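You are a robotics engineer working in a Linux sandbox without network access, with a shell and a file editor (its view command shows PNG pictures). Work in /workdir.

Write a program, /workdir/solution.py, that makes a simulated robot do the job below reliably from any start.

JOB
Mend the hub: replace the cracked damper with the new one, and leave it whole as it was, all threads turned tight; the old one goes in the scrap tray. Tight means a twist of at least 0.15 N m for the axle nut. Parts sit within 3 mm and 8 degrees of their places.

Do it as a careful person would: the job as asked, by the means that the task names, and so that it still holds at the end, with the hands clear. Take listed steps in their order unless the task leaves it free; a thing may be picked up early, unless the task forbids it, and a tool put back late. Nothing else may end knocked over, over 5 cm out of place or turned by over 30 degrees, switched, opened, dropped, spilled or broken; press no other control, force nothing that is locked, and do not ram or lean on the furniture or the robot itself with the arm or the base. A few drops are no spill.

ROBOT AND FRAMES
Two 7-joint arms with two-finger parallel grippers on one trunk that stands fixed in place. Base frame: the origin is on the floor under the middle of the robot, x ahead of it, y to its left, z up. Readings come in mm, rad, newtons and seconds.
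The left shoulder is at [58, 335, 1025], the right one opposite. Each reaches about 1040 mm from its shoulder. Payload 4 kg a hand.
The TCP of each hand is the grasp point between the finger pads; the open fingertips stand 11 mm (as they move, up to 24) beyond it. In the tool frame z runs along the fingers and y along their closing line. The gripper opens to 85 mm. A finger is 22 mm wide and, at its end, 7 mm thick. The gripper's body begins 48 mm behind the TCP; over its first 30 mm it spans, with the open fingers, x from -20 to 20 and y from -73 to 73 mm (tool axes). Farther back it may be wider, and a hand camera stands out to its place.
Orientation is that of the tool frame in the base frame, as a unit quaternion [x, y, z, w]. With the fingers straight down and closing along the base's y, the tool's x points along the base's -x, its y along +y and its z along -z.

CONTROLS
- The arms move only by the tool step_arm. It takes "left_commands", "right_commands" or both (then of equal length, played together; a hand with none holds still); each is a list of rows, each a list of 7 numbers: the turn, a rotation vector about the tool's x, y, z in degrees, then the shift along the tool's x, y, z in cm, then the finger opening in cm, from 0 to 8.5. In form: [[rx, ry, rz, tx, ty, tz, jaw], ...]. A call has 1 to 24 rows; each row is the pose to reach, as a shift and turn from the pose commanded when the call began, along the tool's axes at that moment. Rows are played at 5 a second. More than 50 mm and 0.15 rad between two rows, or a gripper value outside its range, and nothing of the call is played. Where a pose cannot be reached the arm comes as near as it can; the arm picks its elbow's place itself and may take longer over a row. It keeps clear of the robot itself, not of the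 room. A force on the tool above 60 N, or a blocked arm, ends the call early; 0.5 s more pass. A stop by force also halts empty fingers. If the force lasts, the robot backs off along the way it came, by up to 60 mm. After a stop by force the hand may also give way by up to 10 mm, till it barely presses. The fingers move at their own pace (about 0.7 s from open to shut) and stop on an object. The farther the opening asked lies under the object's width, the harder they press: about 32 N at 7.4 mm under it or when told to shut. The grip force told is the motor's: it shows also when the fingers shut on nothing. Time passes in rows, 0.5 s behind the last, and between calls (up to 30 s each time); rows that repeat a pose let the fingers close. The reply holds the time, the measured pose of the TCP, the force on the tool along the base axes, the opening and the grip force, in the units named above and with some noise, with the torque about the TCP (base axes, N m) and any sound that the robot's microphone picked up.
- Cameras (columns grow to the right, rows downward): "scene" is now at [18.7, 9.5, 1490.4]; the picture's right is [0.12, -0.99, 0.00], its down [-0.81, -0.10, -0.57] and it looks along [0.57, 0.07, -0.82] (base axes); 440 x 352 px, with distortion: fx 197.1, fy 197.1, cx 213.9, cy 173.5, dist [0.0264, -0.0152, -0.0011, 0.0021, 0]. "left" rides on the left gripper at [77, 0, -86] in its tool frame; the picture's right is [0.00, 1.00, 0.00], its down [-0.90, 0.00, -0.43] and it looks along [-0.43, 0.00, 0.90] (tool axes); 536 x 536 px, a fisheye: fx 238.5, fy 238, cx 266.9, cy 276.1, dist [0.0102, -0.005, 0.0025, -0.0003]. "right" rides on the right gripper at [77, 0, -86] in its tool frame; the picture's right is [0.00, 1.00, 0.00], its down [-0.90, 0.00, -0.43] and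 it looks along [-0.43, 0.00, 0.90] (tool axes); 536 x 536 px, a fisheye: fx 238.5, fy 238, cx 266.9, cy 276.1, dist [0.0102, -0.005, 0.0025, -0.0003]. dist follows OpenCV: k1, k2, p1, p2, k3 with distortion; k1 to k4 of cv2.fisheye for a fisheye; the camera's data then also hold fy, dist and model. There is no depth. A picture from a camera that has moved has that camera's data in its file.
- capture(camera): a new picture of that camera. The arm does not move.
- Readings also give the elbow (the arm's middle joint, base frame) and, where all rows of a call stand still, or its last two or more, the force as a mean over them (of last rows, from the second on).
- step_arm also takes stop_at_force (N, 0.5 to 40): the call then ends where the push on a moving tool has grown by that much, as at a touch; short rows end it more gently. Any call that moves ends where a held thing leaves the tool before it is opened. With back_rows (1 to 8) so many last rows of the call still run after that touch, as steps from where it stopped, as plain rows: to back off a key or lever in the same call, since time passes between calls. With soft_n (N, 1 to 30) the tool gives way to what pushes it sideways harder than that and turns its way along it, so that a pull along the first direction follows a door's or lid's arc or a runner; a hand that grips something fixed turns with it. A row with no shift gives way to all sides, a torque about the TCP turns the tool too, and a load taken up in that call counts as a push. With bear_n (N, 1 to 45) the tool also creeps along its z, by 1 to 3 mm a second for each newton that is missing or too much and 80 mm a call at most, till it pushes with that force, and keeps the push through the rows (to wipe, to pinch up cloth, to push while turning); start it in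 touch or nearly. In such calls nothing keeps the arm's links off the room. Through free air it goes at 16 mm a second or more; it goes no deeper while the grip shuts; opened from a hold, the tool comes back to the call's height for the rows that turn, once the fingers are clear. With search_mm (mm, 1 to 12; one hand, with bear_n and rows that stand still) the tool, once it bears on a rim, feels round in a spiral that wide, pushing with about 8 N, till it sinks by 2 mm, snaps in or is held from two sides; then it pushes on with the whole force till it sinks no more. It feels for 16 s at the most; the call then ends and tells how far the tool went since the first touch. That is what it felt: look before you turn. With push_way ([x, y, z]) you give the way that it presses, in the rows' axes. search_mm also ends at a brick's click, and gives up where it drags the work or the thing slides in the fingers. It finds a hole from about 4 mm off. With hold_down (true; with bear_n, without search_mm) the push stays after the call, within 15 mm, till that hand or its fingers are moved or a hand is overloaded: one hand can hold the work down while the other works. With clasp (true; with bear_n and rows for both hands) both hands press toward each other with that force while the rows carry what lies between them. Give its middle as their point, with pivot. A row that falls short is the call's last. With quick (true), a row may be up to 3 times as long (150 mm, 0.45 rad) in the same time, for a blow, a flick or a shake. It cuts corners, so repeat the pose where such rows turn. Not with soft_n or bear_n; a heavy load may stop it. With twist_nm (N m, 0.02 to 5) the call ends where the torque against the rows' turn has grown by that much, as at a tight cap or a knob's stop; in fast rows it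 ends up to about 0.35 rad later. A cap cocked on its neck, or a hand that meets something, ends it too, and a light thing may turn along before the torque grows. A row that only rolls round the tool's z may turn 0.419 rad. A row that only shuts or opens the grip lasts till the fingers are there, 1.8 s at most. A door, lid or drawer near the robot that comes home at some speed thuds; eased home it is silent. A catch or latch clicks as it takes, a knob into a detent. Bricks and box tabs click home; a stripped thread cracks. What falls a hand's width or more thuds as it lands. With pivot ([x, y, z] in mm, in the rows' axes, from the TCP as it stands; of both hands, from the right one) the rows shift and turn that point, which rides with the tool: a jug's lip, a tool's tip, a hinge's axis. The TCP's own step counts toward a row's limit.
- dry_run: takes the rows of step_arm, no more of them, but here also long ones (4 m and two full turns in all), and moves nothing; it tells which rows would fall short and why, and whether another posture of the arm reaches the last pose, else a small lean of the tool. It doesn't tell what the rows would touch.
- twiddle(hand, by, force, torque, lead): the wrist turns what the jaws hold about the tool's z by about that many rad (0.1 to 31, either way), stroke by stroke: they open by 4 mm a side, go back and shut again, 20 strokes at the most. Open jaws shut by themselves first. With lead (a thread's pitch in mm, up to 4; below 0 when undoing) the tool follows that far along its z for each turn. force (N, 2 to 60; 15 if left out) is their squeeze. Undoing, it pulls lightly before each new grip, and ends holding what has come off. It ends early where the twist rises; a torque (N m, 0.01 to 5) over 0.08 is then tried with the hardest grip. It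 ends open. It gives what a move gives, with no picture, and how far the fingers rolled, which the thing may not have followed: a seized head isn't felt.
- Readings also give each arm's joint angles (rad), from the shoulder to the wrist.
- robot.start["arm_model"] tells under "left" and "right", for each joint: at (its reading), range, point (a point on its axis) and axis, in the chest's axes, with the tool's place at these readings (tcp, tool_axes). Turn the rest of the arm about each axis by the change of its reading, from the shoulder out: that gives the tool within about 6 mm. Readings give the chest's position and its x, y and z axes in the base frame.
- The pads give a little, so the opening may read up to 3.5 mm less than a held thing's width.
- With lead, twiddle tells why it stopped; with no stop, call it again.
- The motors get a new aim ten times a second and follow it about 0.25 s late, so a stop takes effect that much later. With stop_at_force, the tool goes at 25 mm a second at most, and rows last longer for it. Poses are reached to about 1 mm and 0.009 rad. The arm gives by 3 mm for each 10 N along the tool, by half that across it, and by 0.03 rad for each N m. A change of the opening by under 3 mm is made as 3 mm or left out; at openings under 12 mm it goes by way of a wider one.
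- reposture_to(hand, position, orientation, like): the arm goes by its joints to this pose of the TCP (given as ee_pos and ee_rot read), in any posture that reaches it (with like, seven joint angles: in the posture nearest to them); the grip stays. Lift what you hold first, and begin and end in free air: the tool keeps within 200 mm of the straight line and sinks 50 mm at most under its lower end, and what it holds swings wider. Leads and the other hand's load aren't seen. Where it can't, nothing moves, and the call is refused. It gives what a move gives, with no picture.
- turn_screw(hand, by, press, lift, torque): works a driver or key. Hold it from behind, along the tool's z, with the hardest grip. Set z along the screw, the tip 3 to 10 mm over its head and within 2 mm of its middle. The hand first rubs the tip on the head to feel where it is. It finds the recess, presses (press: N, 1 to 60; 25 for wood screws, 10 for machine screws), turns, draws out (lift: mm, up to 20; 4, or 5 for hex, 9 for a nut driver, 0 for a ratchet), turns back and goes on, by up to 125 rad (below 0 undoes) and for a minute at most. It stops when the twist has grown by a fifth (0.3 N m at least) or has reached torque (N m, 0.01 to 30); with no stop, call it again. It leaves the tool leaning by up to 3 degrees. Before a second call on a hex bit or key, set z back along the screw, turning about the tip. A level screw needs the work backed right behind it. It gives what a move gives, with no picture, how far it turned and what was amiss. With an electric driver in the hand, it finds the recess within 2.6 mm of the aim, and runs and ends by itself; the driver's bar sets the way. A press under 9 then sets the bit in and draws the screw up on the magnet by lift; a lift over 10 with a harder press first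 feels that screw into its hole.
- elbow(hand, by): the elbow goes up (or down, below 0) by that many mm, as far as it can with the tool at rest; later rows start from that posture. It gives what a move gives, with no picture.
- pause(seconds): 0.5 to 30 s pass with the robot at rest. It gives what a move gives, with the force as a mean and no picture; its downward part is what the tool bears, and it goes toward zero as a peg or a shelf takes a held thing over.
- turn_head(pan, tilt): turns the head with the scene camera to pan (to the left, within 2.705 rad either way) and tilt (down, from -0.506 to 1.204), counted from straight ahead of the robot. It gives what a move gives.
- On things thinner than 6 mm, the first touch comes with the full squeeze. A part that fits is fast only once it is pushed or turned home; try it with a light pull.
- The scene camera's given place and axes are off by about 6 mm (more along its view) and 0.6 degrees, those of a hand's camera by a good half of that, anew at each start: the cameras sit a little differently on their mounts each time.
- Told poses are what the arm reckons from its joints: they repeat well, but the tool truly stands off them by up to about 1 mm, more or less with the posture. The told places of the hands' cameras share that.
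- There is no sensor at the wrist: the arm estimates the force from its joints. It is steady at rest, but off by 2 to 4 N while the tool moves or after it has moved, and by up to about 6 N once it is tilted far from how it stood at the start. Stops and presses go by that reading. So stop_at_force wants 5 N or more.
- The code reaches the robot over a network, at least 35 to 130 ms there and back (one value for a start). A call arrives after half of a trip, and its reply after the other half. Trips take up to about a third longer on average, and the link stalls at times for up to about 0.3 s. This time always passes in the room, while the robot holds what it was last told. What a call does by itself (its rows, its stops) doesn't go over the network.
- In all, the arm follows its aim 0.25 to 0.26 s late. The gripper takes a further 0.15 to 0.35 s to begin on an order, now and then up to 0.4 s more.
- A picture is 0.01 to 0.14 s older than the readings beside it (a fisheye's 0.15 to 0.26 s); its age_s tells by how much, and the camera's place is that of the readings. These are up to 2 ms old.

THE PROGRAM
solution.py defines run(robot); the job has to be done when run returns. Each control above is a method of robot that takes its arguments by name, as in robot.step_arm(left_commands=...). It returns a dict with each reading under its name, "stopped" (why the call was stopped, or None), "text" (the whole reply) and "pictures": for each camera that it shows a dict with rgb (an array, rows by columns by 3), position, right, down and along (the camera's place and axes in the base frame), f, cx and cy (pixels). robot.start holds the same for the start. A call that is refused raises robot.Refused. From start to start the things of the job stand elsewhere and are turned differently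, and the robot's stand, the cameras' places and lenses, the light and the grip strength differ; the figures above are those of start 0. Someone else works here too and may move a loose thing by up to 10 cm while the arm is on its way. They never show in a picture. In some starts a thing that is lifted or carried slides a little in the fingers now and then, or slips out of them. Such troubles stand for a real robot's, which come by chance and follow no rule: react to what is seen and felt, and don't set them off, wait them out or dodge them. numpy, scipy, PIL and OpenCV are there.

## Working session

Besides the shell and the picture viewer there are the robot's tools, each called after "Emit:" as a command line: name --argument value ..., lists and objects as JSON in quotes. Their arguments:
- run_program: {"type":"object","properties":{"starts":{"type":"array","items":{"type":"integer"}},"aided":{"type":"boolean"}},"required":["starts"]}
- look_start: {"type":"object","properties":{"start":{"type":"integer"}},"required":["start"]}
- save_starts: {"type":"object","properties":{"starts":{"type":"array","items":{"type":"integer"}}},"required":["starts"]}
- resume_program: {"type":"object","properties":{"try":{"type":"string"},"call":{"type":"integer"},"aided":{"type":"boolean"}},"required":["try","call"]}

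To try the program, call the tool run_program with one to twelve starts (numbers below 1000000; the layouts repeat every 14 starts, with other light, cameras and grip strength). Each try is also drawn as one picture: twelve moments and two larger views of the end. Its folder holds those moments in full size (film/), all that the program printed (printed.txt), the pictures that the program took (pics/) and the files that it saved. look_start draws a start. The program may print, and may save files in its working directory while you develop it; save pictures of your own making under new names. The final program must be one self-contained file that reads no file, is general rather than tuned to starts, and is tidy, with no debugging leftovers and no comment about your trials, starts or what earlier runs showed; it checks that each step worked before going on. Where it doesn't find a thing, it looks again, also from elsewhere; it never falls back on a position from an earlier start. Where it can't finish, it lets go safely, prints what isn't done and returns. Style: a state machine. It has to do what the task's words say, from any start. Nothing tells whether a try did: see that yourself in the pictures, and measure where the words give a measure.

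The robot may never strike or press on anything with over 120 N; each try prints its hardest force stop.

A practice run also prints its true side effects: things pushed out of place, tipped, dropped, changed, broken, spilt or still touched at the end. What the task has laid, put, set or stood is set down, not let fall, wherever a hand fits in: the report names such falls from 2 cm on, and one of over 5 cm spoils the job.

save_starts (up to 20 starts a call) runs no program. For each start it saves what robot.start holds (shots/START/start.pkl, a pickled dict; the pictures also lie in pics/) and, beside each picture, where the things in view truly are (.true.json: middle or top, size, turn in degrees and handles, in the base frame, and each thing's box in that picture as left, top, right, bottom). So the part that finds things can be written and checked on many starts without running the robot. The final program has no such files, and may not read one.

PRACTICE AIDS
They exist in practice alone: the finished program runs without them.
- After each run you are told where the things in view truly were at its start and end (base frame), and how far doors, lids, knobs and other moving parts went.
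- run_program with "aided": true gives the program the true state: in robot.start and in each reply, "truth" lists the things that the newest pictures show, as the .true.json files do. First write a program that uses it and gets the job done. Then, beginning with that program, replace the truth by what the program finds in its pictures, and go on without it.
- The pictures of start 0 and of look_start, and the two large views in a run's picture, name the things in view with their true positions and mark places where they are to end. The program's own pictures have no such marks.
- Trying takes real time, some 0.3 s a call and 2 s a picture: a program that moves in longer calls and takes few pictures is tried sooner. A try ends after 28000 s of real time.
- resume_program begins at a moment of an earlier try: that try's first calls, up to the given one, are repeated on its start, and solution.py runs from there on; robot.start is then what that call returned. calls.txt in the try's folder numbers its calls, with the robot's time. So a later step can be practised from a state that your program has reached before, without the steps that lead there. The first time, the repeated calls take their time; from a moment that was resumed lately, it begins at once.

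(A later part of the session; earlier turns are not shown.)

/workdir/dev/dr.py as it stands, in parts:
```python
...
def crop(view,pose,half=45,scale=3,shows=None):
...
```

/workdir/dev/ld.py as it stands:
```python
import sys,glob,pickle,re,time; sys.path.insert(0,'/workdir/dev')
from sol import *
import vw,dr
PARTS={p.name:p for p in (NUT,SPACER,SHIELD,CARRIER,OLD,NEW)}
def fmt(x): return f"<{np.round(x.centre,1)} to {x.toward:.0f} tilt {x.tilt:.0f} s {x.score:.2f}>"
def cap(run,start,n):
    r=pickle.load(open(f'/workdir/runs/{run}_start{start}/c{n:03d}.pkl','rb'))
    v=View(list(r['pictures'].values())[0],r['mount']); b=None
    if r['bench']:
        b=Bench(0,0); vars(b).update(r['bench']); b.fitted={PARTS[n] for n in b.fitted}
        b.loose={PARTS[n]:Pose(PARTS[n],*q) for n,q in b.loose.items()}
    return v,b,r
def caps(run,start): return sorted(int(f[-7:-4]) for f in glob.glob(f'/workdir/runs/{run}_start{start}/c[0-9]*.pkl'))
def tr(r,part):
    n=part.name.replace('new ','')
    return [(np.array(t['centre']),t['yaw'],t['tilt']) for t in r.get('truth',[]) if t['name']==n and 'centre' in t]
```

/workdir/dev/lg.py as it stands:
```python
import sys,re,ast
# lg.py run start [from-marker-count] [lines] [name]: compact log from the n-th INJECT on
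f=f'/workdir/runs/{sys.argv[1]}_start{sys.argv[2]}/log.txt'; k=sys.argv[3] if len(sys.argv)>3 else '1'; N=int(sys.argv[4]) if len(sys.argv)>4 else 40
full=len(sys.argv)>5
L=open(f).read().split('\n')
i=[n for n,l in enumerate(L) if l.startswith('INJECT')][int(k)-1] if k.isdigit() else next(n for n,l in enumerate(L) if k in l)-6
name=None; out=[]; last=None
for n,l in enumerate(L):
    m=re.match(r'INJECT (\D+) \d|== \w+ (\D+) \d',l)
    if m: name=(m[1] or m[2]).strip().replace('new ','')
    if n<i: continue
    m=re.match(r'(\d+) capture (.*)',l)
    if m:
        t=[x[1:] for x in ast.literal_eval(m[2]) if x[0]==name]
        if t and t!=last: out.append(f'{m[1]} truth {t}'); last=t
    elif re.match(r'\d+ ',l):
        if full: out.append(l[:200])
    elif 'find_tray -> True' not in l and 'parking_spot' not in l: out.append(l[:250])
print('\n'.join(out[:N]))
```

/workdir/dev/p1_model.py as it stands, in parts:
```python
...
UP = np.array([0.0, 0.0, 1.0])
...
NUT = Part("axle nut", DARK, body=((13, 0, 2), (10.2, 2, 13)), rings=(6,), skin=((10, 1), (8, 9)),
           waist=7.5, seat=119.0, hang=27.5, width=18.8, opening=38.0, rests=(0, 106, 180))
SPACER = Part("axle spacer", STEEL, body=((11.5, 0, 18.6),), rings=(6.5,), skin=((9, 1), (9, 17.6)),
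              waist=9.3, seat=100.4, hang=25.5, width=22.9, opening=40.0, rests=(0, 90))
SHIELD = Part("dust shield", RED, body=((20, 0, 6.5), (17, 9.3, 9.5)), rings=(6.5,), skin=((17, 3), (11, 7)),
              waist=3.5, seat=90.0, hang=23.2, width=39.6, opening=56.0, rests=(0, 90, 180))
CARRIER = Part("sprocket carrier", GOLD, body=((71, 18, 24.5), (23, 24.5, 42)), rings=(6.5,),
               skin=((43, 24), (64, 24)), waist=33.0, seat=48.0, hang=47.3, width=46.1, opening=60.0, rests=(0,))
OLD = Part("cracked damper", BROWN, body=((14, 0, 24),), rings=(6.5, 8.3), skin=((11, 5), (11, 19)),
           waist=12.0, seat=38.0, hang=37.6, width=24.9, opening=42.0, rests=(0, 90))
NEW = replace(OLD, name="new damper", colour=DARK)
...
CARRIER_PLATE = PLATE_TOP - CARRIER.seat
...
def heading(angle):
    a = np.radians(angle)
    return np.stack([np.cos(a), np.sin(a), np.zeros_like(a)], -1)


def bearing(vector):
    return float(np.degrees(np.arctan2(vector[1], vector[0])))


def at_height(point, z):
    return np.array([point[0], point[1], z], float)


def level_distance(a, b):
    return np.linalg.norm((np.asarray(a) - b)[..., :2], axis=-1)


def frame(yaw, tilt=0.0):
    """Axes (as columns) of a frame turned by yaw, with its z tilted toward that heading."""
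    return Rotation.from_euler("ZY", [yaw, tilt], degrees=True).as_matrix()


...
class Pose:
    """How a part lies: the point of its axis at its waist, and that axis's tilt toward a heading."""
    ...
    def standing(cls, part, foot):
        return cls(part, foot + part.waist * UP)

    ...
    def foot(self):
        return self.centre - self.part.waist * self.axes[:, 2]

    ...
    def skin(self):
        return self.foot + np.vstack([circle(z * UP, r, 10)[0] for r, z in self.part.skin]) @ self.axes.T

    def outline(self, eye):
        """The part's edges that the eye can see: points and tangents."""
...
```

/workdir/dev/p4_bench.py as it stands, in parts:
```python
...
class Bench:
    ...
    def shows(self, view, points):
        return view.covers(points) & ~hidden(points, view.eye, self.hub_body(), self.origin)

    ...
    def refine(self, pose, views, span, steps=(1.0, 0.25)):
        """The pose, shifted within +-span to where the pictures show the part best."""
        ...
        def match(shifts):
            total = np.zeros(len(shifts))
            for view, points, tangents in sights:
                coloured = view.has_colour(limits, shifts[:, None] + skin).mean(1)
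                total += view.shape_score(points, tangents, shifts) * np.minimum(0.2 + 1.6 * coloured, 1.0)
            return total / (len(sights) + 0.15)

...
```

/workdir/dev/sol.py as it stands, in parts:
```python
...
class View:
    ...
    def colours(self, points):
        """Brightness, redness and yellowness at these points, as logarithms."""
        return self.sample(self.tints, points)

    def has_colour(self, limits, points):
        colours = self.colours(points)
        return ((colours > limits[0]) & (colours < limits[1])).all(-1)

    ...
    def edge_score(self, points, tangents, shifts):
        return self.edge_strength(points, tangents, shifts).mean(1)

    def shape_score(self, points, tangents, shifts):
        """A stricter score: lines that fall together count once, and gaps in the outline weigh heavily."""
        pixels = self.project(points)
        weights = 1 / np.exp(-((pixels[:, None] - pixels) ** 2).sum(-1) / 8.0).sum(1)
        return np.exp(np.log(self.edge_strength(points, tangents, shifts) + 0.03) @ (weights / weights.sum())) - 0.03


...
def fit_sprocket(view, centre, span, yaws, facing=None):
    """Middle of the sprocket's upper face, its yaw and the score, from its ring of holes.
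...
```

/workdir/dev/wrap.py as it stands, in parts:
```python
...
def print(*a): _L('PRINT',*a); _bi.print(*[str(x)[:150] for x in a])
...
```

Emit:
run_program --starts '[2,3,4,5,6,7,8,9,10,11,12,13]' --aided true

```text
start 2: the program ran to its end; ended at 1138 s after 475 calls; force stops 0; side effects: none; picture: runs/019_start2/film.png
truly, at the start (base frame, mm): damper middle [600.0, -24.0, 752.0], turned 86.0 degrees; sprocket carrier middle [663.0, 94.0, 809.0], turned -45.0 degrees; dust shield middle [663.0, 94.0, 835.0], turned -45.0 degrees; axle spacer middle [663.0, 94.0, 850.0], turned -45.0 degrees; axle nut middle [663.0, 94.0, 866.0], turned -45.0 degrees; scrap tray top [516.0, 58.0, 744.0], turned 133.0 degrees; scrap tray middle [516.0, 58.0, 753.0], turned 133.0 degrees
truly, at the end (base frame, mm): sprocket carrier middle [663.0, 94.0, 809.0], turned -45.0 degrees; dust shield middle [549.0, -49.0, 745.0], turned -105.0 degrees; axle spacer middle [619.0, -92.0, 749.0], turned -45.0 degrees; axle nut middle [669.0, -43.0, 747.0], turned 118.0 degrees; cracked damper middle [518.0, 56.0, 756.0], turned -3.0 degrees; scrap tray top [517.0, 57.0, 744.0], turned 133.0 degrees
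Not done: the dust shield is not fitted; the axle spacer is not fitted; the axle nut is not fitted; the nut is not tightened.
calls 475 real 823 surveys 20 rescues 0

start 3: the program ran to its end; ended at 821 s after 235 calls; force stops 0; side effects: none; picture: runs/019_start3/film.png
truly, at the start (base frame, mm): damper middle [689.0, 7.0, 752.0], turned -107.0 degrees; sprocket carrier middle [663.0, 165.0, 809.0], turned -45.0 degrees; dust shield middle [663.0, 165.0, 835.0], turned -45.0 degrees; axle spacer middle [663.0, 165.0, 850.0], turned -45.0 degrees; axle nut middle [663.0, 165.0, 866.0], turned -45.0 degrees; scrap tray top [533.0, 93.0, 744.0], turned -5.0 degrees; scrap tray middle [533.0, 93.0, 753.0], turned -5.0 degrees
truly, at the end (base frame, mm): sprocket carrier middle [663.0, 165.0, 809.0], turned -46.0 degrees; dust shield middle [663.0, 165.0, 835.0], turned -45.0 degrees; axle spacer middle [663.0, 165.0, 850.0], turned -166.0 degrees; axle nut middle [663.0, 165.0, 866.0], turned 95.0 degrees; cracked damper middle [536.0, 96.0, 756.0], turned -139.0 degrees; scrap tray top [534.0, 93.0, 744.0], turned -5.0 degrees
The hub is mended.
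calls 235 real 628 surveys 0 rescues 0

start 4: the program ran to its end; ended at 798 s after 228 calls; force stops 0; side effects: none; picture: runs/019_start4/film.png
truly, at the start (base frame, mm): damper middle [500.0, -110.0, 752.0], turned -64.0 degrees; sprocket carrier middle [592.0, -48.0, 809.0], turned -45.0 degrees; dust shield middle [592.0, -48.0, 835.0], turned -45.0 degrees; axle nut middle [592.0, -48.0, 866.0], turned -45.0 degrees; scrap tray top [455.0, -6.0, 744.0], turned 45.0 degrees; scrap tray middle [455.0, -6.0, 753.0], turned 45.0 degrees; leaflet middle [740.0, 84.0, 873.0], turned -46.0 degrees
truly, at the end (base frame, mm): damper middle [558.0, -48.0, 790.0], turned -64.0 degrees; sprocket carrier middle [591.0, -47.0, 809.0], turned -45.0 degrees; dust shield middle [592.0, -48.0, 835.0], turned -45.0 degrees; axle spacer middle [592.0, -48.0, 850.0], turned -46.0 degrees; axle nut middle [592.0, -48.0, 866.0], turned -76.0 degrees; cracked damper middle [458.0, -3.0, 756.0], turned -90.0 degrees; scrap tray top [455.0, -5.0, 744.0], turned 45.0 degrees
The hub is mended.
calls 228 real 634 surveys 0 rescues 0

start 5: the program ran to its end; ended at 879 s after 268 calls; force stops 0; side effects: none; picture: runs/019_start5/film.png
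truly, at the start (base frame, mm): damper middle [520.0, -24.0, 752.0], turned 35.0 degrees; sprocket carrier middle [627.0, -83.0, 809.0], turned -45.0 degrees; dust shield middle [627.0, -83.0, 835.0], turned -45.0 degrees; axle nut middle [627.0, -83.0, 866.0], turned -45.0 degrees; scrap tray top [690.0, -221.0, 744.0], turned -127.0 degrees
truly, at the end (base frame, mm): damper middle [594.0, -83.0, 790.0], turned 20.0 degrees; sprocket carrier middle [627.0, -83.0, 809.0], turned -45.0 degrees; dust shield middle [628.0, -83.0, 835.0], turned -45.0 degrees; axle spacer middle [628.0, -82.0, 850.0], turned -1.0 degrees; axle nut middle [627.0, -83.0, 866.0], turned -73.0 degrees; cracked damper middle [691.0, -218.0, 756.0], turned -82.0 degrees; scrap tray top [692.0, -221.0, 744.0], turned -127.0 degrees
fetch: the jaws did not shut on the axle spacer
The hub is mended.
calls 268 real 675 surveys 1 rescues 0

start 6: the program ran to its end; ended at 814 s after 229 calls; force stops 0; side effects: none; picture: runs/019_start6/film.png
truly, at the start (base frame, mm): damper middle [518.0, -68.0, 752.0], turned -170.0 degrees; sprocket carrier middle [663.0, -48.0, 809.0], turned -45.0 degrees; dust shield middle [663.0, -48.0, 835.0], turned -45.0 degrees; axle spacer middle [663.0, -48.0, 850.0], turned -45.0 degrees; axle nut middle [663.0, -48.0, 866.0], turned -45.0 degrees; scrap tray top [579.0, 50.0, 744.0], turned -171.0 degrees; scrap tray middle [579.0, 50.0, 753.0], turned -171.0 degrees; leaflet middle [808.0, 98.0, 873.0], turned -45.0 degrees
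truly, at the end (base frame, mm): damper middle [629.0, -47.0, 790.0], turned 145.0 degrees; sprocket carrier middle [662.0, -48.0, 809.0], turned -45.0 degrees; dust shield middle [662.0, -47.0, 835.0], turned -45.0 degrees; axle spacer middle [663.0, -47.0, 850.0], turned -45.0 degrees; axle nut middle [663.0, -48.0, 866.0], turned -80.0 degrees; cracked damper middle [583.0, 51.0, 756.0], turned 53.0 degrees; scrap tray top [582.0, 52.0, 744.0], turned -171.0 degrees
The hub is mended.
calls 229 real 658 surveys 0 rescues 0

start 7: the program ran to its end; ended at 934 s after 285 calls; force stops 0; side effects: none; picture: runs/019_start7/film.png
truly, at the start (base frame, mm): damper middle [576.0, -25.0, 752.0], turned -105.0 degrees; sprocket carrier middle [698.0, -83.0, 809.0], turned -45.0 degrees; dust shield middle [698.0, -83.0, 835.0], turned -45.0 degrees; axle spacer middle [698.0, -83.0, 850.0], turned -45.0 degrees; axle nut middle [698.0, -83.0, 866.0], turned -45.0 degrees; scrap tray top [615.0, -217.0, 744.0], turned -4.0 degrees; scrap tray middle [615.0, -217.0, 753.0], turned -4.0 degrees
truly, at the end (base frame, mm): damper middle [665.0, -83.0, 790.0], turned -149.0 degrees; sprocket carrier middle [697.0, -83.0, 809.0], turned -45.0 degrees; dust shield middle [698.0, -83.0, 835.0], turned -60.0 degrees; axle spacer middle [698.0, -83.0, 850.0], turned -37.0 degrees; axle nut middle [698.0, -83.0, 866.0], turned -33.0 degrees; cracked damper middle [616.0, -214.0, 756.0], turned 40.0 degrees; scrap tray top [616.0, -216.0, 744.0], turned -4.0 degrees
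park: stopped in row 7 (right hand): the held thing left the tool; the commanded pose is now the measured one
fetch: the jaws did not shut on the axle nut
The hub is mended.
calls 285 real 682 surveys 4 rescues 0

start 8: the program ran to its end; ended at 817 s after 235 calls; force stops 0; side effects: none; picture: runs/019_start8/film.png
truly, at the start (base frame, mm): damper middle [680.0, -176.0, 752.0], turned 65.0 degrees; sprocket carrier middle [592.0, -48.0, 809.0], turned -45.0 degrees; dust shield middle [592.0, -48.0, 835.0], turned -45.0 degrees; axle spacer middle [592.0, -48.0, 850.0], turned -45.0 degrees; axle nut middle [592.0, -48.0, 866.0], turned -45.0 degrees; scrap tray top [463.0, -108.0, 744.0], turned 166.0 degrees; scrap tray middle [463.0, -108.0, 753.0], turned 166.0 degrees
truly, at the end (base frame, mm): damper middle [559.0, -48.0, 790.0], turned 35.0 degrees; sprocket carrier middle [592.0, -48.0, 809.0], turned -45.0 degrees; dust shield middle [592.0, -47.0, 835.0], turned -45.0 degrees; axle spacer middle [592.0, -47.0, 850.0], turned -60.0 degrees; axle nut middle [592.0, -48.0, 866.0], turned -74.0 degrees; cracked damper middle [465.0, -108.0, 756.0], turned 31.0 degrees; scrap tray top [463.0, -108.0, 744.0], turned 166.0 degrees
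The hub is mended.
calls 235 real 606 surveys 0 rescues 0

start 9: the program ran to its end; ended at 828 s after 235 calls; force stops 0; side effects: none; picture: runs/019_start9/film.png
truly, at the start (base frame, mm): damper middle [571.0, -177.0, 752.0], turned -154.0 degrees; sprocket carrier middle [627.0, -12.0, 809.0], turned -45.0 degrees; dust shield middle [627.0, -12.0, 835.0], turned -45.0 degrees; axle spacer middle [627.0, -12.0, 850.0], turned -45.0 degrees; axle nut middle [627.0, -12.0, 866.0], turned -45.0 degrees; scrap tray top [486.0, -82.0, 744.0], turned -9.0 degrees; scrap tray middle [486.0, -82.0, 753.0], turned -9.0 degrees; leaflet middle [784.0, 122.0, 873.0], turned -45.0 degrees
truly, at the end (base frame, mm): damper middle [594.0, -12.0, 790.0], turned 176.0 degrees; damper middle [627.0, -45.0, 790.0], turned -45.0 degrees; sprocket carrier middle [627.0, -12.0, 809.0], turned -45.0 degrees; dust shield middle [627.0, -12.0, 835.0], turned -45.0 degrees; axle spacer middle [627.0, -12.0, 850.0], turned -45.0 degrees; axle nut middle [627.0, -12.0, 866.0], turned 58.0 degrees; cracked damper middle [487.0, -79.0, 756.0], turned 36.0 degrees; scrap tray top [486.0, -81.0, 744.0], turned -9.0 degrees
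park: stopped in row 5 (right hand): the held thing left the tool; the commanded pose is now the measured one
The hub is mended.
calls 235 real 637 surveys 1 rescues 0

start 10: the program ran to its end; ended at 985 s after 307 calls; force stops 0; side effects: none; picture: runs/019_start10/film.png
truly, at the start (base frame, mm): damper middle [636.0, -190.0, 752.0], turned -27.0 degrees; sprocket carrier middle [627.0, -12.0, 809.0], turned -45.0 degrees; dust shield middle [627.0, -12.0, 835.0], turned -45.0 degrees; axle spacer middle [627.0, -12.0, 850.0], turned -45.0 degrees; axle nut middle [627.0, -12.0, 866.0], turned -45.0 degrees; scrap tray top [543.0, 74.0, 744.0], turned 24.0 degrees; scrap tray middle [543.0, 74.0, 753.0], turned 24.0 degrees
truly, at the end (base frame, mm): damper middle [594.0, -12.0, 790.0], turned 154.0 degrees; damper middle [627.0, -45.0, 790.0], turned -45.0 degrees; sprocket carrier middle [627.0, -12.0, 809.0], turned -45.0 degrees; dust shield middle [627.0, -12.0, 835.0], turned -33.0 degrees; axle spacer middle [627.0, -12.0, 850.0], turned -45.0 degrees; axle nut middle [627.0, -12.0, 866.0], turned -74.0 degrees; cracked damper middle [545.0, 78.0, 756.0], turned 69.0 degrees; scrap tray top [544.0, 75.0, 744.0], turned 24.0 degrees
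fit: stopped in row 7 (right hand): the held thing left the tool; the commanded pose is now the measured one
fetch: stopped in row 5 (right hand): the held thing left the tool; the commanded pose is now the measured one
The hub is mended.
calls 307 real 737 surveys 3 rescues 1

start 11: the program ran to its end; ended at 1128 s after 473 calls; force stops 0; side effects: none; picture: runs/019_start11/film.png
truly, at the start (base frame, mm): damper middle [468.0, 411.0, 752.0], turned 50.0 degrees; sprocket carrier middle [452.0, 585.0, 809.0], turned 0.0 degrees; dust shield middle [452.0, 585.0, 835.0], turned 0.0 degrees; axle spacer middle [452.0, 585.0, 850.0], turned 0.0 degrees; axle nut middle [452.0, 585.0, 866.0], turned 0.0 degrees; scrap tray top [326.0, 495.0, 744.0], turned 15.0 degrees; scrap tray middle [326.0, 495.0, 753.0], turned 15.0 degrees; leaflet middle [473.0, 794.0, 873.0], turned 0.0 degrees
truly, at the end (base frame, mm): sprocket carrier middle [452.0, 585.0, 809.0], turned 0.0 degrees; dust shield middle [452.0, 585.0, 836.0], turned 14.0 degrees; axle spacer middle [574.0, 619.0, 749.0], turned -46.0 degrees; axle nut middle [330.0, 607.0, 747.0], turned 61.0 degrees; cracked damper middle [328.0, 494.0, 756.0], turned 59.0 degrees; scrap tray top [326.0, 495.0, 744.0], turned 15.0 degrees; scrap tray middle [326.0, 495.0, 753.0], turned 15.0 degrees
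Not done: the axle spacer is not fitted; the axle nut is not fitted; the nut is not tightened.
calls 473 real 800 surveys 18 rescues 0

start 12: the program ran to its end; ended at 807 s after 236 calls; force stops 0; side effects: none; picture: runs/019_start12/film.png
truly, at the start (base frame, mm): damper middle [504.0, -54.0, 752.0], turned 29.0 degrees; sprocket carrier middle [592.0, 94.0, 809.0], turned -45.0 degrees; dust shield middle [592.0, 94.0, 835.0], turned -45.0 degrees; axle spacer middle [592.0, 94.0, 850.0], turned -45.0 degrees; axle nut middle [592.0, 94.0, 866.0], turned -45.0 degrees; scrap tray top [423.0, 50.0, 744.0], turned 26.0 degrees; scrap tray middle [423.0, 50.0, 753.0], turned 26.0 degrees
truly, at the end (base frame, mm): sprocket carrier middle [592.0, 94.0, 809.0], turned -46.0 degrees; dust shield middle [592.0, 94.0, 835.0], turned -45.0 degrees; axle spacer middle [592.0, 94.0, 850.0], turned -46.0 degrees; axle nut middle [592.0, 94.0, 866.0], turned 108.0 degrees; cracked damper middle [426.0, 54.0, 756.0], turned -108.0 degrees; scrap tray top [424.0, 50.0, 744.0], turned 26.0 degrees
The hub is mended.
calls 236 real 595 surveys 0 rescues 0

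start 13: the program ran to its end; ended at 802 s after 228 calls; force stops 0; side effects: none; picture: runs/019_start13/film.png
truly, at the start (base frame, mm): damper middle [487.0, -214.0, 752.0], turned 45.0 degrees; sprocket carrier middle [556.0, -12.0, 809.0], turned -45.0 degrees; dust shield middle [556.0, -12.0, 835.0], turned -45.0 degrees; axle spacer middle [556.0, -12.0, 850.0], turned -45.0 degrees; axle nut middle [556.0, -12.0, 866.0], turned -45.0 degrees; scrap tray top [400.0, -19.0, 744.0], turned 121.0 degrees; leaflet middle [698.0, 117.0, 873.0], turned -43.0 degrees; scrap tray middle [400.0, -19.0, 753.0], turned 121.0 degrees
truly, at the end (base frame, mm): damper middle [523.0, -13.0, 790.0], turned 15.0 degrees; sprocket carrier middle [557.0, -13.0, 809.0], turned -45.0 degrees; dust shield middle [557.0, -12.0, 835.0], turned -45.0 degrees; axle spacer middle [556.0, -12.0, 850.0], turned -53.0 degrees; axle nut middle [556.0, -12.0, 866.0], turned -77.0 degrees; cracked damper middle [400.0, -18.0, 756.0], turned -14.0 degrees; scrap tray top [401.0, -18.0, 744.0], turned 121.0 degrees
The hub is mended.
calls 228 real 595 surveys 0 rescues 0
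```

```bash
cd /workdir/dev; python3 lg.py 019 2 '== survey' 26 | cut -c1-220; echo -----; python3 lg.py 019 11 '== survey' 22 | cut -c1-220
```

```text
   . feel_down (760.70) -> 765.50 0.0s
58 truth [([619.0, -92.0, 749.0], -45.0, 0)]
   . see_standing (axle spacer, [618.6 -92.  740.2], 8.00) -> None 0.0s
   . set_down ([618.6 -92.  740.2]) -> True 0.0s
== survey axle spacer 58
   . find_tray  -> True 0.2s
   . guesses  -> (<axle spacer [619.8 -93.5 749.5] to 0 tilt 0 s 0.54>, <axle spacer [485.5 202.4 751.7] to 26 tilt 90 s 0.24>, <axle spacer [647.3  30.5 824.2] to 77 tilt 90 s 0.24>, <axle spacer [856.5  38.6 751.7] to 
   . second look <axle spacer [619.3 -93.5 749.5] to 0 tilt 0 s 0.52>
   . note (<axle spacer [619.3 -93.5 749.5] to 0 tilt 0 s 0.52>) -> None 0.0s
== take_off dust shield 72
   . feel_down (853.40) -> 853.20 0.0s
   . lift (dust shield) -> None 0.0s
== park dust shield 78
81 truth [([548.0, -48.0, 817.0], -105.0, 0)]
   . feel_down (774.40) -> 774.20 0.0s
   . feel_down (758.40) -> 762.90 0.0s
88 truth [([549.0, -49.0, 745.0], -105.0, 0)]
   . see_standing (dust shield, [547.9 -49.5 740.2], 8.00) -> None 0.0s
   . set_down ([547.9 -49.5 740.2]) -> True 0.0s
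== survey dust shield 88
   . find_tray  -> True 0.1s
   . guesses  -> (<dust shield [550.1 -51.  743.7] to 180 tilt 0 s 0.53>, <dust shield [553.8 -51.1 760.2] to 109 tilt 90 s 0.21>) 1.4s
   . second look <dust shield [550.1 -50.5 743.7] to 180 tilt 0 s 0.54>
   . note (<dust shield [550.1 -50.5 743.7] to 180 tilt 0 s 0.54>) -> None 0.0s
== take_off sprocket carrier 101
103 truth [([663.0, 94.0, 809.0], -45.0, 0)]
-----
   . feel_down (760.40) -> 765.20 0.0s
57 truth [([574.0, 619.0, 749.0], -46.0, 0)]
   . see_standing (axle spacer, [574.5 618.3 739.9], 8.00) -> None 0.0s
   . set_down ([574.5 618.3 739.9]) -> True 0.0s
== survey axle spacer 57
   . find_tray  -> True 0.1s
   . guesses  -> (<axle spacer [575.  618.3 749.2] to 0 tilt 0 s 0.46>, <axle spacer [275.  535.9 751.4] to 80 tilt 90 s 0.26>, <axle spacer [477.2 524.5 823.9] to 114 tilt 90 s 0.19>, <axle spacer [480.2 563.5 839.4] to
   . second look <axle spacer [575.5 617.8 749.2] to 0 tilt 0 s 0.45>
   . note (<axle spacer [575.5 617.8 749.2] to 0 tilt 0 s 0.45>) -> None 0.0s
== take_off dust shield 70
   . feel_down (853.10) -> 853.30 0.0s
   . lift (dust shield) -> None 0.0s
== park dust shield 76
79 truth [([391.0, 403.0, 818.0], -60.0, 1)]
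   . feel_down (774.10) -> 774.20 0.0s
   . feel_down (758.10) -> 763.00 0.0s
86 truth [([391.0, 403.0, 745.0], -60.0, 0)]
   . see_standing (dust shield, [390.8 402.1 739.9], 8.00) -> None 0.0s
   . set_down ([390.8 402.1 739.9]) -> True 0.0s
== survey dust shield 86
   . find_tray  -> True 0.2s
   . guesses  -> (<dust shield [392.3 402.1 743.4] to 180 tilt 0 s 0.50>, <dust shield [729.1 703.2 745.9] to 0 tilt 180 s 0.19>) 1.6s
```

```bash
cd /workdir/dev; python3 lg.py 019 5 'did not shut' 14 full| cut -c1-200; echo -----; python3 lg.py 019 7 'did not shut' 12 full| cut -c1-200; grep -h "see_standing" ../runs/019_start*/log.txt | sed -E 's/.*-> //' | sed -E 's/\[.*\] to [-0-9]+ tilt 0//' | awk '{k=$1" "$2; a[k]=a[k]" "$4} END{for(k in a) print k,a[k]}' | tr -d '>'
```

```text
   . see_standing (axle spacer, [568.7  30.9 739.9], 12.00) -> <axle spacer [568.7  30.6 749.2] to 0 tilt 0 s 0.38> 0.0s
   . note (<axle spacer [568.7  30.6 749.2] to 0 tilt 0 s 0.38>) -> None 0.0s
197 step_arm right 564.2 [569.3, 30.6, 787.6] F [-0.2, -0.9, 1.7] Tz 0.11 w 40.9 0.0 j [-0.29, 1.1, 0.28, 1.06, 0.8] el 1248.0 []
198 step_arm right 566.8 [569.2, 30.8, 765.1] F [0.0, -0.1, 1.9] Tz 0.13 w 40.3 0.1 j [-0.28, 1.11, 0.28, 1.02, 0.79] el 1236.9 []
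   . feel_down (765.40) -> 765.10 0.0s
199 step_arm right 568.0 [569.1, 30.7, 765.1] F [0.0, -0.2, 2.0] Tz 0.12 w 0.0 20.9 j [-0.28, 1.11, 0.28, 1.02, 0.79] el 1236.9 []
PRINT fetch: the jaws did not shut on the axle spacer
== recover axle spacer 199
200 step_arm right 569.3 [569.1, 30.8, 765.1] F [0.0, -0.1, 2.0] Tz 0.12 w 40.0 0.0 j [-0.28, 1.11, 0.28, 1.02, 0.79] el 1236.9 []
201 step_arm right 571.3 [569.3, 30.9, 916.4] F [0.9, -0.2, 0.2] Tz 0.13 w 40.0 0.1 j [-0.31, 0.94, 0.24, 1.35, 0.83] el 1293.8 []
== survey axle spacer 201
202 step_arm right 574.0 [568.9, 31.2, 915.7] F [0.1, -0.3, 0.7] Tz 0.01 w 85.1 0.0 j [-0.53, 0.94, 0.43, 1.38, 1.82] el 1282.9 []
203 truth [([497.0, 29.0, 749.0], -1.0, 0)]
204 step_arm right 577.9 [569.2, 30.7, 916.1] F [-0.5, -0.7, 1.2] Tz 0.13 w 85.1 0.0 j [-0.15, 0.95, 0.12, 1.34, 0.17] el 1298.0 []
-----
   . see_standing (axle nut, [616.1  31.9 739.9], 12.00) -> <axle nut [616.9  31.4 747.4] to 0 tilt 0 s 0.27> 0.0s
   . note (<axle nut [616.9  31.4 747.4] to 0 tilt 0 s 0.27>) -> None 0.0s
241 step_arm right 668.2 [618.3, 31.2, 781.3] F [-0.3, 0.8, 0.8] Tz 0.11 w 38.4 0.0 j [-0.01, 0.88, 0.0, 1.16, -0.84] el 1215.8 []
242 step_arm right 670.1 [617.8, 31.5, 766.8] F [0.1, -0.6, 2.0] Tz 0.17 w 38.4 0.0 j [-0.01, 0.89, 0.0, 1.13, -0.84] el 1209.1 []
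   . feel_down (767.40) -> 766.80 0.0s
243 step_arm right 671.5 [617.8, 31.5, 766.9] F [0.1, -0.6, 2.1] Tz 0.17 w 0.0 23.3 j [-0.01, 0.89, 0.0, 1.13, -0.84] el 1209.1 []
PRINT fetch: the jaws did not shut on the axle nut
== recover axle nut 243
244 step_arm right 672.9 [617.8, 31.5, 767.0] F [-0.2, -0.4, 1.9] Tz 0.17 w 37.9 0.1 j [-0.01, 0.89, 0.0, 1.13, -0.84] el 1209.1 []
245 step_arm right 674.7 [617.5, 31.8, 916.3] F [0.8, 0.3, 0.7] Tz 0.0 w 37.9 0.1 j [-0.0, 0.69, 0.0, 1.46, -0.84] el 1258.0 []
== survey axle nut 245
246 step_arm right 677.3 [617.4, 31.6, 916.1] F [-0.3, 0.8, 0.3] Tz 0.11 w 84.7 0.0 j [0.19, 0.69, -0.16, 1.48, -1.85] el 1256.0 []
<dust shield  0.30 0.32 0.30 0.21 0.22 0.41 0.41 0.34 0.33 0.45 0.47 0.44 0.46 0.29 0.29 0.49 0.45 0.47 0.56 0.56
<sprocket carrier  0.74 0.73 0.73 0.70 0.70 0.52 0.54 0.74 0.75 0.58 0.59 0.57 0.58 0.72 0.71 0.72 0.69 0.76 0.74 0.72 0.72 0.73 0.72 0.75 0.74
<cracked damper  0.51 0.45 0.35 0.51 0.52 0.35 0.33 0.30 0.49 0.52 0.48 0.54
None 0.0s                                          
<axle nut  0.31 0.28 0.30 0.36 0.37 0.38 0.39 0.25 0.25 0.24 0.32 0.33 0.27 0.28 0.38 0.39 0.27 0.42 0.36 0.32 0.30
<new damper  0.54 0.54 0.38 0.38 0.54 0.43 0.41 0.48 0.47 0.54 0.53 0.48 0.58
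<axle spacer  0.34 0.32 0.26 0.20 0.22 0.35 0.33 0.22 0.41 0.43 0.30 0.28 0.36 0.40 0.38 0.40 0.38 0.39 0.37 0.37 0.34 0.30 0.32 0.36 0.40 0.41 0.32 0.38
```

```bash
cd /workdir/dev; cat > t12.py <<'E'
from ld import *
ims=[]
for s,n,p in ((2,58,SPACER),(2,88,SHIELD),(11,57,SPACER),(11,86,SHIELD),(11,46,NUT),(5,46,NUT)):
    n=min(caps('019',s),key=lambda k:abs(k-n))
    v,b,r=cap('019',s,n); t=tr(r,p)[0][0]
    pose=b.refine(Pose.standing(p,at_height(t,b.origin[2])),[v],(8,8,0))
    P,T=pose.outline(v.eye); col=v.colours(pose.skin())-b.white
    print(s,n,p.name,fmt(pose),t,'shape',v.shape_score(P,T,np.zeros((1,3))).round(2),'edge',v.edge_score(P,T,np.zeros((1,3))).round(2),'col',v.has_colour(p.colour+b.white,pose.skin()).mean(),np.median(col,0).round(2),'seen',b.shows(v,P).mean().round(2))
    ims.append(dr.crop(v,pose,half=50,scale=3))
cv2.imwrite('/workdir/dev/a.png',np.vstack([np.hstack(ims[:3]),np.hstack(ims[3:])])[...,::-1])
E
python3 t12.py
```

```text
2 58 axle spacer <[619.  -92.  749.5] to 0 tilt 0 s 0.00> [619. -92. 749.] shape [0.17] edge [0.25] col 0.85 [-0.29  0.   -0.  ] seen 0.32
2 88 dust shield <[549.  -49.  743.7] to 0 tilt 0 s 0.00> [549. -49. 745.] shape [0.3] edge [0.34] col 1.0 [-1.2   1.22  0.14] seen 0.48
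11 57 axle spacer <[574.  619.  749.2] to 0 tilt 0 s 0.00> [574. 619. 749.] shape [0.23] edge [0.31] col 0.9 [-0.08  0.03 -0.  ] seen 0.51
11 86 dust shield <[392.8 402.8 743.4] to 0 tilt 0 s 0.29> [391. 403. 745.] shape [0.34] edge [0.36] col 1.0 [-0.99  1.12  0.09] seen 0.6
11 50 axle nut <[330.  607.  747.4] to 0 tilt 0 s 0.00> [330. 607. 747.] shape [0.02] edge [0.02] col 1.0 [-1.43  0.11  0.13] seen 0.0
5 50 axle nut <[ 578.  -200.   747.4] to 0 tilt 0 s 0.00> [ 578. -200.  747.] shape [0.1] edge [0.19] col 0.75 [-1.81  0.07  0.1 ] seen 0.0
```

View /workdir/dev/a.png

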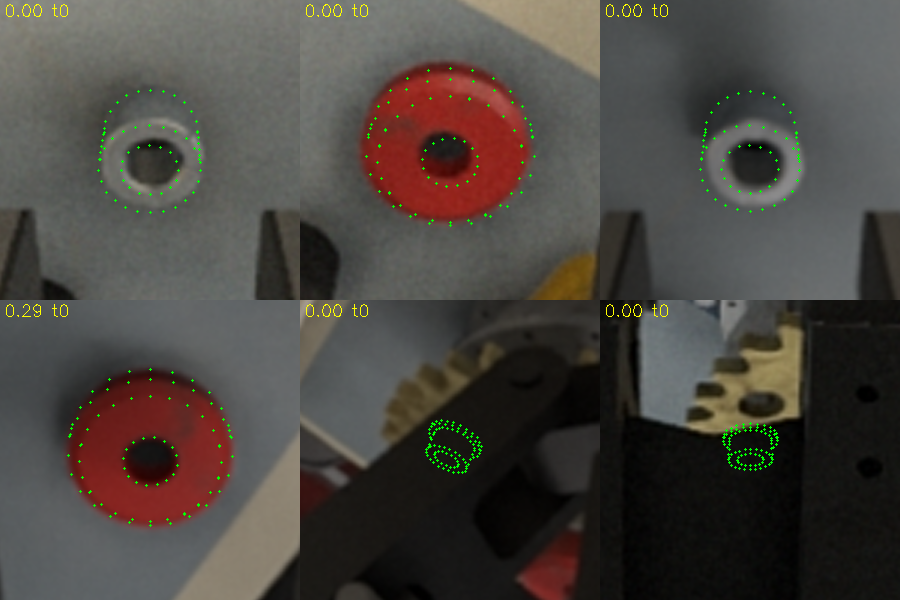

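```bash
cd /workdir/dev; cat > t13.py <<'E'
from ld import *
import ast,collections
R=collections.defaultdict(list)
for d in sorted(glob.glob('/workdir/runs/019_start*')):
    s=int(re.findall(r'\d+$',d)[0]); k=0
    for l in open(d+'/log.txt'):
        m=re.match(r'(\d+) capture',l)
        if m: n=int(m[1])
        m=re.match(r'\s+\. see_standing \((\D+), \[(.*?)\], (\S+)\)',l)
        if m and 'carrier' not in m[1] and n<300:
            p=PARTS[m[1]]; foot=np.array(m[2].split(),float); v,b,r=cap('019',s,n); v.clear=0.35
            t=min((x[0] for x in tr(r,p)),key=lambda c:np.linalg.norm(c-foot),default=np.zeros(3))
            pose=b.refine(Pose.standing(p,foot),[v],(12,12,0))
            off=b.refine(Pose.standing(p,foot+45*heading(bearing(v.eye-foot))),[v],(12,12,0))
            R[p.name].append((pose.score,level_distance(pose.centre,t),off.score,s,n))
for k,v in R.items():
    a=np.array(v); print(k,len(a),'score',np.percentile(a[:,0],[0,10,50,100]).round(2),'err',np.percentile(a[:,1],[50,90,100]).round(1),'beside',np.sort(a[:,2])[-3:].round(2),a[np.argsort(a[:,0])[:2]].round(2).tolist())
E
python3 t13.py
```

```text
axle nut 21 score [0.26 0.27 0.33 0.44] err [0.8 1.5 3.6] beside [0.11 0.11 0.11] [[0.26, 0.34, 0.04, 3.0, 209.0], [0.27, 3.61, 0.01, 2.0, 40.0]]
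axle spacer 35 score [0.2  0.24 0.35 0.49] err [1.3 2.4 2.8] beside [0.09 0.1  0.1 ] [[0.2, 2.18, 0.04, 12.0, 62.0], [0.2, 2.36, 0.05, 12.0, 188.0]]
dust shield 32 score [0.24 0.31 0.35 0.56] err [1.5 2.  2.1] beside [0.05 0.06 0.06] [[0.24, 1.78, 0.05, 12.0, 78.0], [0.25, 2.05, 0.04, 12.0, 167.0]]
cracked damper 12 score [0.3  0.3  0.42 0.52] err [1.4 2.2 2.2] beside [0.17 0.17 0.2 ] [[0.3, 2.23, 0.05, 12.0, 120.0], [0.3, 2.16, 0.1, 5.0, 115.0]]
new damper 13 score [0.4  0.4  0.47 0.56] err [1.1 1.9 2.8] beside [0.1  0.12 0.17] [[0.4, 1.7, 0.1, 11.0, 144.0], [0.4, 2.75, 0.12, 12.0, 124.0]]
```

```bash
cd /workdir/dev; grep -h "calibrate" ../runs/019_start*/log.txt | awk 'NR%2==0' | cut -c20-140; cat > t12.py <<'E'
from ld import *
ims=[]
for s,n,p in ((12,62,SPACER),(12,78,SHIELD),(12,120,OLD),(2,40,NUT),(3,209,NUT),(12,124,NEW)):
    v,b,r=cap('019',s,n); v.clear=0.35; t=min((x[0] for x in tr(r,p)),key=lambda c:level_distance(c,v.eye))
    pose=b.refine(Pose.standing(p,at_height(t,b.origin[2]+4*(p is OLD))),[v],(8,8,0))
    st=r['state']; h='right' if level_distance(st['right_ee_pos'],t)<20 else 'left'
    print(s,n,p.name,fmt(pose),t,'tcp',st[h+'_ee_pos'],'err in cam',((pose.centre-t)*[1,1,0]@frame(bearing(t-v.eye))).round(1))
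    ims.append(dr.crop(v,pose,half=37,scale=4))
cv2.imwrite('/workdir/dev/a.png',np.vstack([np.hstack(ims[:3]),np.hstack(ims[3:])])[...,::-1])
E
python3 t12.py
```

```text
([ 1.739e+00  9.700e-02  6.940e+00 -1.000e-03  4.000e-03  4.000e-03], [626.8 -12.  812.2], -0.29, 0.12) 0.0s
([ 9.870e-01 -5.283e+00 -2.094e+00 -6.000e-03 -3.000e-03 -3.000e-03], [452.7 584.5 812.4], 0.35, 0.09) 0.1s
([-1.130e+00 -2.752e+00 -5.234e+00 -7.000e-03  1.000e-03  3.000e-03], [592.8  93.4 812.6], -0.27, 0.12) 0.1s
([ 4.061e+00  3.770e-01  8.300e-02 -9.000e-03  5.000e-03  3.000e-03], [556.  -12.5 812.5], 0.05, 0.10) 0.1s
([ 3.052e+00 -5.307e+00  3.141e+00  1.000e-03  3.000e-03  1.000e-03], [663.3  92.5 812.7], -0.06, 0.16) 0.1s
([ 1.857e+00 -1.224e+00  2.406e+00 -5.000e-03  2.000e-03  4.000e-03], [661.9 164.9 812.7], -0.54, 0.14) 0.0s
([ 0.404 -0.611  0.137 -0.008  0.    -0.006], [592.1 -47.1 811.8], -0.10, 0.11) 0.1s
([ 2.991e+00  2.600e-02 -8.209e+00 -1.000e-02  0.000e+00 -1.000e-03], [628.  -83.4 812.4], 0.10, 0.11) 0.1s
([ 1.668e+00 -4.403e+00 -2.838e+00 -1.100e-02 -1.000e-03 -4.000e-03], [662.7 -46.9 812.5], 0.11, 0.17) 0.1s
([ 2.814e+00 -2.859e+00  6.440e-01  1.000e-03  4.000e-03  5.000e-03], [696.8 -82.3 812.4], -0.16, 0.09) 0.1s
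([-2.180e-01 -1.240e-01  5.714e+00 -5.000e-03  2.000e-03  3.000e-03], [591.3 -47.3 812.8], 0.17, 0.13) 0.0s
([-1.913e+00  1.183e+00  1.199e+00 -1.000e-03  3.000e-03  7.000e-03], [627.1 -11.2 813.2], -0.21, 0.08) 0.1s
12 62 axle spacer <[460.5 168.2 749.4] to 0 tilt 0 s 0.20> [459. 170. 749.] tcp [459.4, 169.1, 816.0] err in cam [-2.2  0.8  0. ]
12 78 dust shield <[699.5  12.  743.6] to 0 tilt 0 s 0.24> [698.  13. 745.] tcp [699.0, 12.2, 813.5] err in cam [-1.8  0.1  0. ]
12 120 cracked damper <[427.2  52.2 756.1] to 0 tilt 0 s 0.30> [426.  54. 756.] tcp [425.8, 53.3, 832.4] err in cam [-2.1 -0.3  0. ]
2 40 axle nut <[670.2 -46.2 747.7] to 0 tilt 0 s 0.27> [669. -43. 747.] tcp [669.5, -43.7, 818.1] err in cam [-3.5  0.4  0. ]
3 209 axle nut <[621.2   5.2 747.7] to 0 tilt 0 s 0.26> [621.   5. 747.] tcp [621.6, 4.9, 817.1] err in cam [-0.2 -0.3  0. ]
12 124 new damper <[506.2 -55.5 752.1] to 0 tilt 0 s 0.40> [504. -54. 752.] tcp [506.3, -55.0, 827.2] err in cam [-2.7  0.2  0. ]
```

View /workdir/dev/a.png

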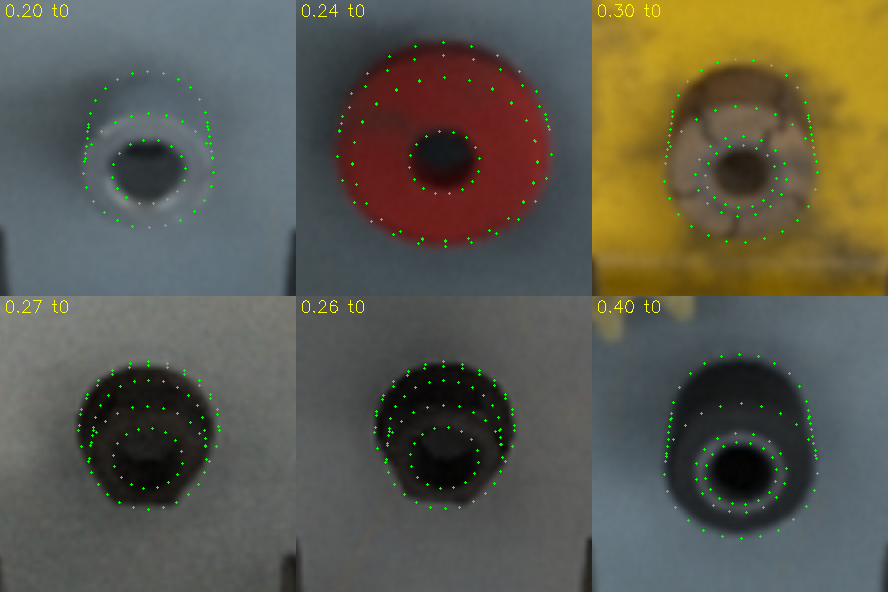

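```bash
cd /workdir/dev; cat > t13.py <<'E'
from ld import *
import ast,collections
for d in sorted(glob.glob('/workdir/runs/019_start*')):
    s=int(re.findall(r'\d+$',d)[0]); k=0; out=[]; cal=None
    for l in open(d+'/log.txt'):
        m=re.match(r'(\d+) capture',l)
        if m: n=int(m[1])
        m=re.match(r'\s+\. see_standing \((\D+), \[(.*?)\], (\S+)\)',l)
        if m and n<150:
            p=PARTS[m[1]]; foot=np.array(m[2].split(),float); v,b,r=cap('019',s,n); v.clear=0.35
            t=min((x[0] for x in tr(r,p)),key=lambda c:np.linalg.norm(c-foot),default=np.zeros(3))
            if p is CARRIER:
                c=fit_sprocket(v,foot+CARRIER_PLATE*UP,(8,8,0),np.arange(0,45,3.))[0]; c2=fit_sprocket(v,foot+CARRIER_PLATE*UP,(8,8,6),np.arange(0,45,3.))[0]; dz=c2[2]-c[2]
            else:
                c=b.refine(Pose.standing(p,foot),[v],(12,12,0)).centre; dz=b.refine(Pose.standing(p,at_height(c,foot[2])),[v],(5,5,8),(1,0.3)).centre[2]-c[2]
            h=frame(bearing(t-v.eye)); e=(c-t)@h; hub=[x for x in r['truth'] if x['name']=='dust shield']
            if cal is None: cal=(b.origin-np.array(hub[0]['centre']))
            out.append(f"{p.name[-6:]} {e[0]-(cal@h)[0]:.1f}/{e[1]-(cal@h)[1]:.1f} z{dz:.0f}")
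    print(s,'hub',cal[:2].round(1),'z',round(b.origin[2],1),' | '.join(out[:6]))
E
python3 t13.py
```

```text
10 hub [-0.2 -0. ] z 739.7 le nut 0.1/-0.8 z-1 | spacer 0.1/0.1 z-1 | shield 0.0/-0.5 z5 | arrier -0.5/-0.6 z0 | damper -0.2/0.2 z-2 | damper -0.4/-0.5 z-4
11 hub [ 0.7 -0.5] z 739.9 le nut -1.1/-0.3 z-1 | spacer -1.1/0.3 z-4 | shield -0.6/0.5 z5 | arrier 0.1/-0.1 z-1 | damper -0.4/0.5 z-3 | damper -1.1/-0.0 z-4
12 hub [ 0.8 -0.6] z 740.1 le nut -1.1/-0.1 z-1 | spacer -1.0/0.7 z3 | shield -0.8/-0.1 z4 | arrier -1.0/-0.9 z-1 | damper -1.3/0.1 z-5 | damper -1.8/-0.2 z-4
13 hub [-0.  -0.5] z 740.0 le nut -1.6/-0.4 z-1 | spacer -0.5/-0.4 z-6 | shield 0.6/-0.2 z3 | arrier -0.1/-0.8 z-0 | damper -1.1/-0.7 z-4 | damper -0.4/-0.6 z-5
2 hub [ 0.3 -1.5] z 740.2 le nut -2.1/-0.0 z-1 | spacer -0.5/-0.2 z-0 | shield 0.1/-0.3 z2 | arrier -0.3/-0.1 z-0 | damper -1.1/0.3 z-3 | damper -0.9/-0.5 z-6
3 hub [-1.1 -0.1] z 740.2 le nut -1.5/-0.2 z0 | spacer -2.2/-0.7 z-4 | shield -0.5/-0.4 z4 | arrier -0.5/-1.3 z-1 | damper -0.7/-0.1 z-1 | damper -0.7/-0.3 z-4
4 hub [0.1 0.9] z 739.3 le nut 0.0/0.4 z-1 | spacer -1.7/1.1 z-4 | shield -0.8/1.6 z0 | arrier 0.4/0.9 z-1 | damper -1.2/0.7 z-3 | damper -0.8/1.1 z-5
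5 hub [ 1.  -0.4] z 739.9 le nut -1.3/0.6 z0 | spacer -0.5/-0.0 z-8 | shield 0.4/0.8 z-0 | arrier -0.1/-0.2 z-1 | damper -1.1/0.7 z-4 | damper -0.9/0.1 z-5
6 hub [-0.3  1.1] z 740.0 le nut -0.3/0.4 z-2 | spacer -2.0/0.3 z-4 | shield -1.6/-0.3 z5 | arrier -1.1/0.4 z-1 | damper -1.0/0.3 z-5 | damper -1.1/1.0 z-5
7 hub [-1.2  0.7] z 739.9 spacer -1.7/-0.5 z-3 | shield -0.1/-0.6 z1 | arrier 0.0/0.0 z-0 | damper -1.1/0.7 z-4 | damper -0.3/0.3 z-5
8 hub [-0.7  0.7] z 740.3 le nut 0.1/0.3 z-2 | spacer 0.5/0.2 z-8 | shield -0.2/1.3 z0 | arrier -0.5/1.0 z-1 | damper 0.1/0.3 z-3 | damper -0.5/0.0 z-4
9 hub [0.1 0.8] z 740.7 spacer -1.3/-0.6 z-5 | shield -1.0/0.3 z0 | arrier -0.8/-0.2 z-0 | damper -0.6/0.3 z-5 | damper -1.1/-0.1 z-5 | arrier -0.5/-0.2 z-1
```

```bash
cd /workdir/dev; for s in 2 3 4 5 6 7 8 9 10 11 12 13; do echo -n "$s: "; awk '/^== /{f=($2=="fit"); if(f) printf "%s ", substr($4,1,3)} f&&/feel_for_hole|wiggle/{printf "[%s] ", $2} /^== feel_seat/{printf ""}' ../runs/019_start$s/log.txt; echo; done; grep -h "feel_for_hole" -B1 ../runs/019_start*/log.txt | grep -o "\['.*" | cut -c1-150 | head -12
```

```text
2: dam car 
3: dam car shi spa [feel_for_hole] nut 
4: dam car shi spa nut 
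5: dam car shi spa [feel_for_hole] nut 
6: dam car shi spa [feel_for_hole] nut 
7: dam car shi spa nut 
8: dam car shi spa [feel_for_hole] nut 
9: dam car shi spa nut 
10: dam dam car shi spa nut 
11: dam car shi 
12: dam car shi spa nut 
13: dam car shi spa nut 
['the left tool went since the first touch: [-2.2, 3.5, -33.5]', 'stopped in row 2 (left hand): it sank and bears again, or is held from two sides; th
['the right tool went since the first touch: [-5.4, -4.1, -33.5]', 'stopped in row 2 (right hand): it sank and bears again, or is held from two sides;
['the right tool went since the first touch: [-5.0, -4.9, -33.5]', 'stopped in row 2 (right hand): it sank and bears again, or is held from two sides;
['the right tool went since the first touch: [-4.1, -4.0, -33.5]', 'stopped in row 2 (right hand): it sank and bears again, or is held from two sides;
```

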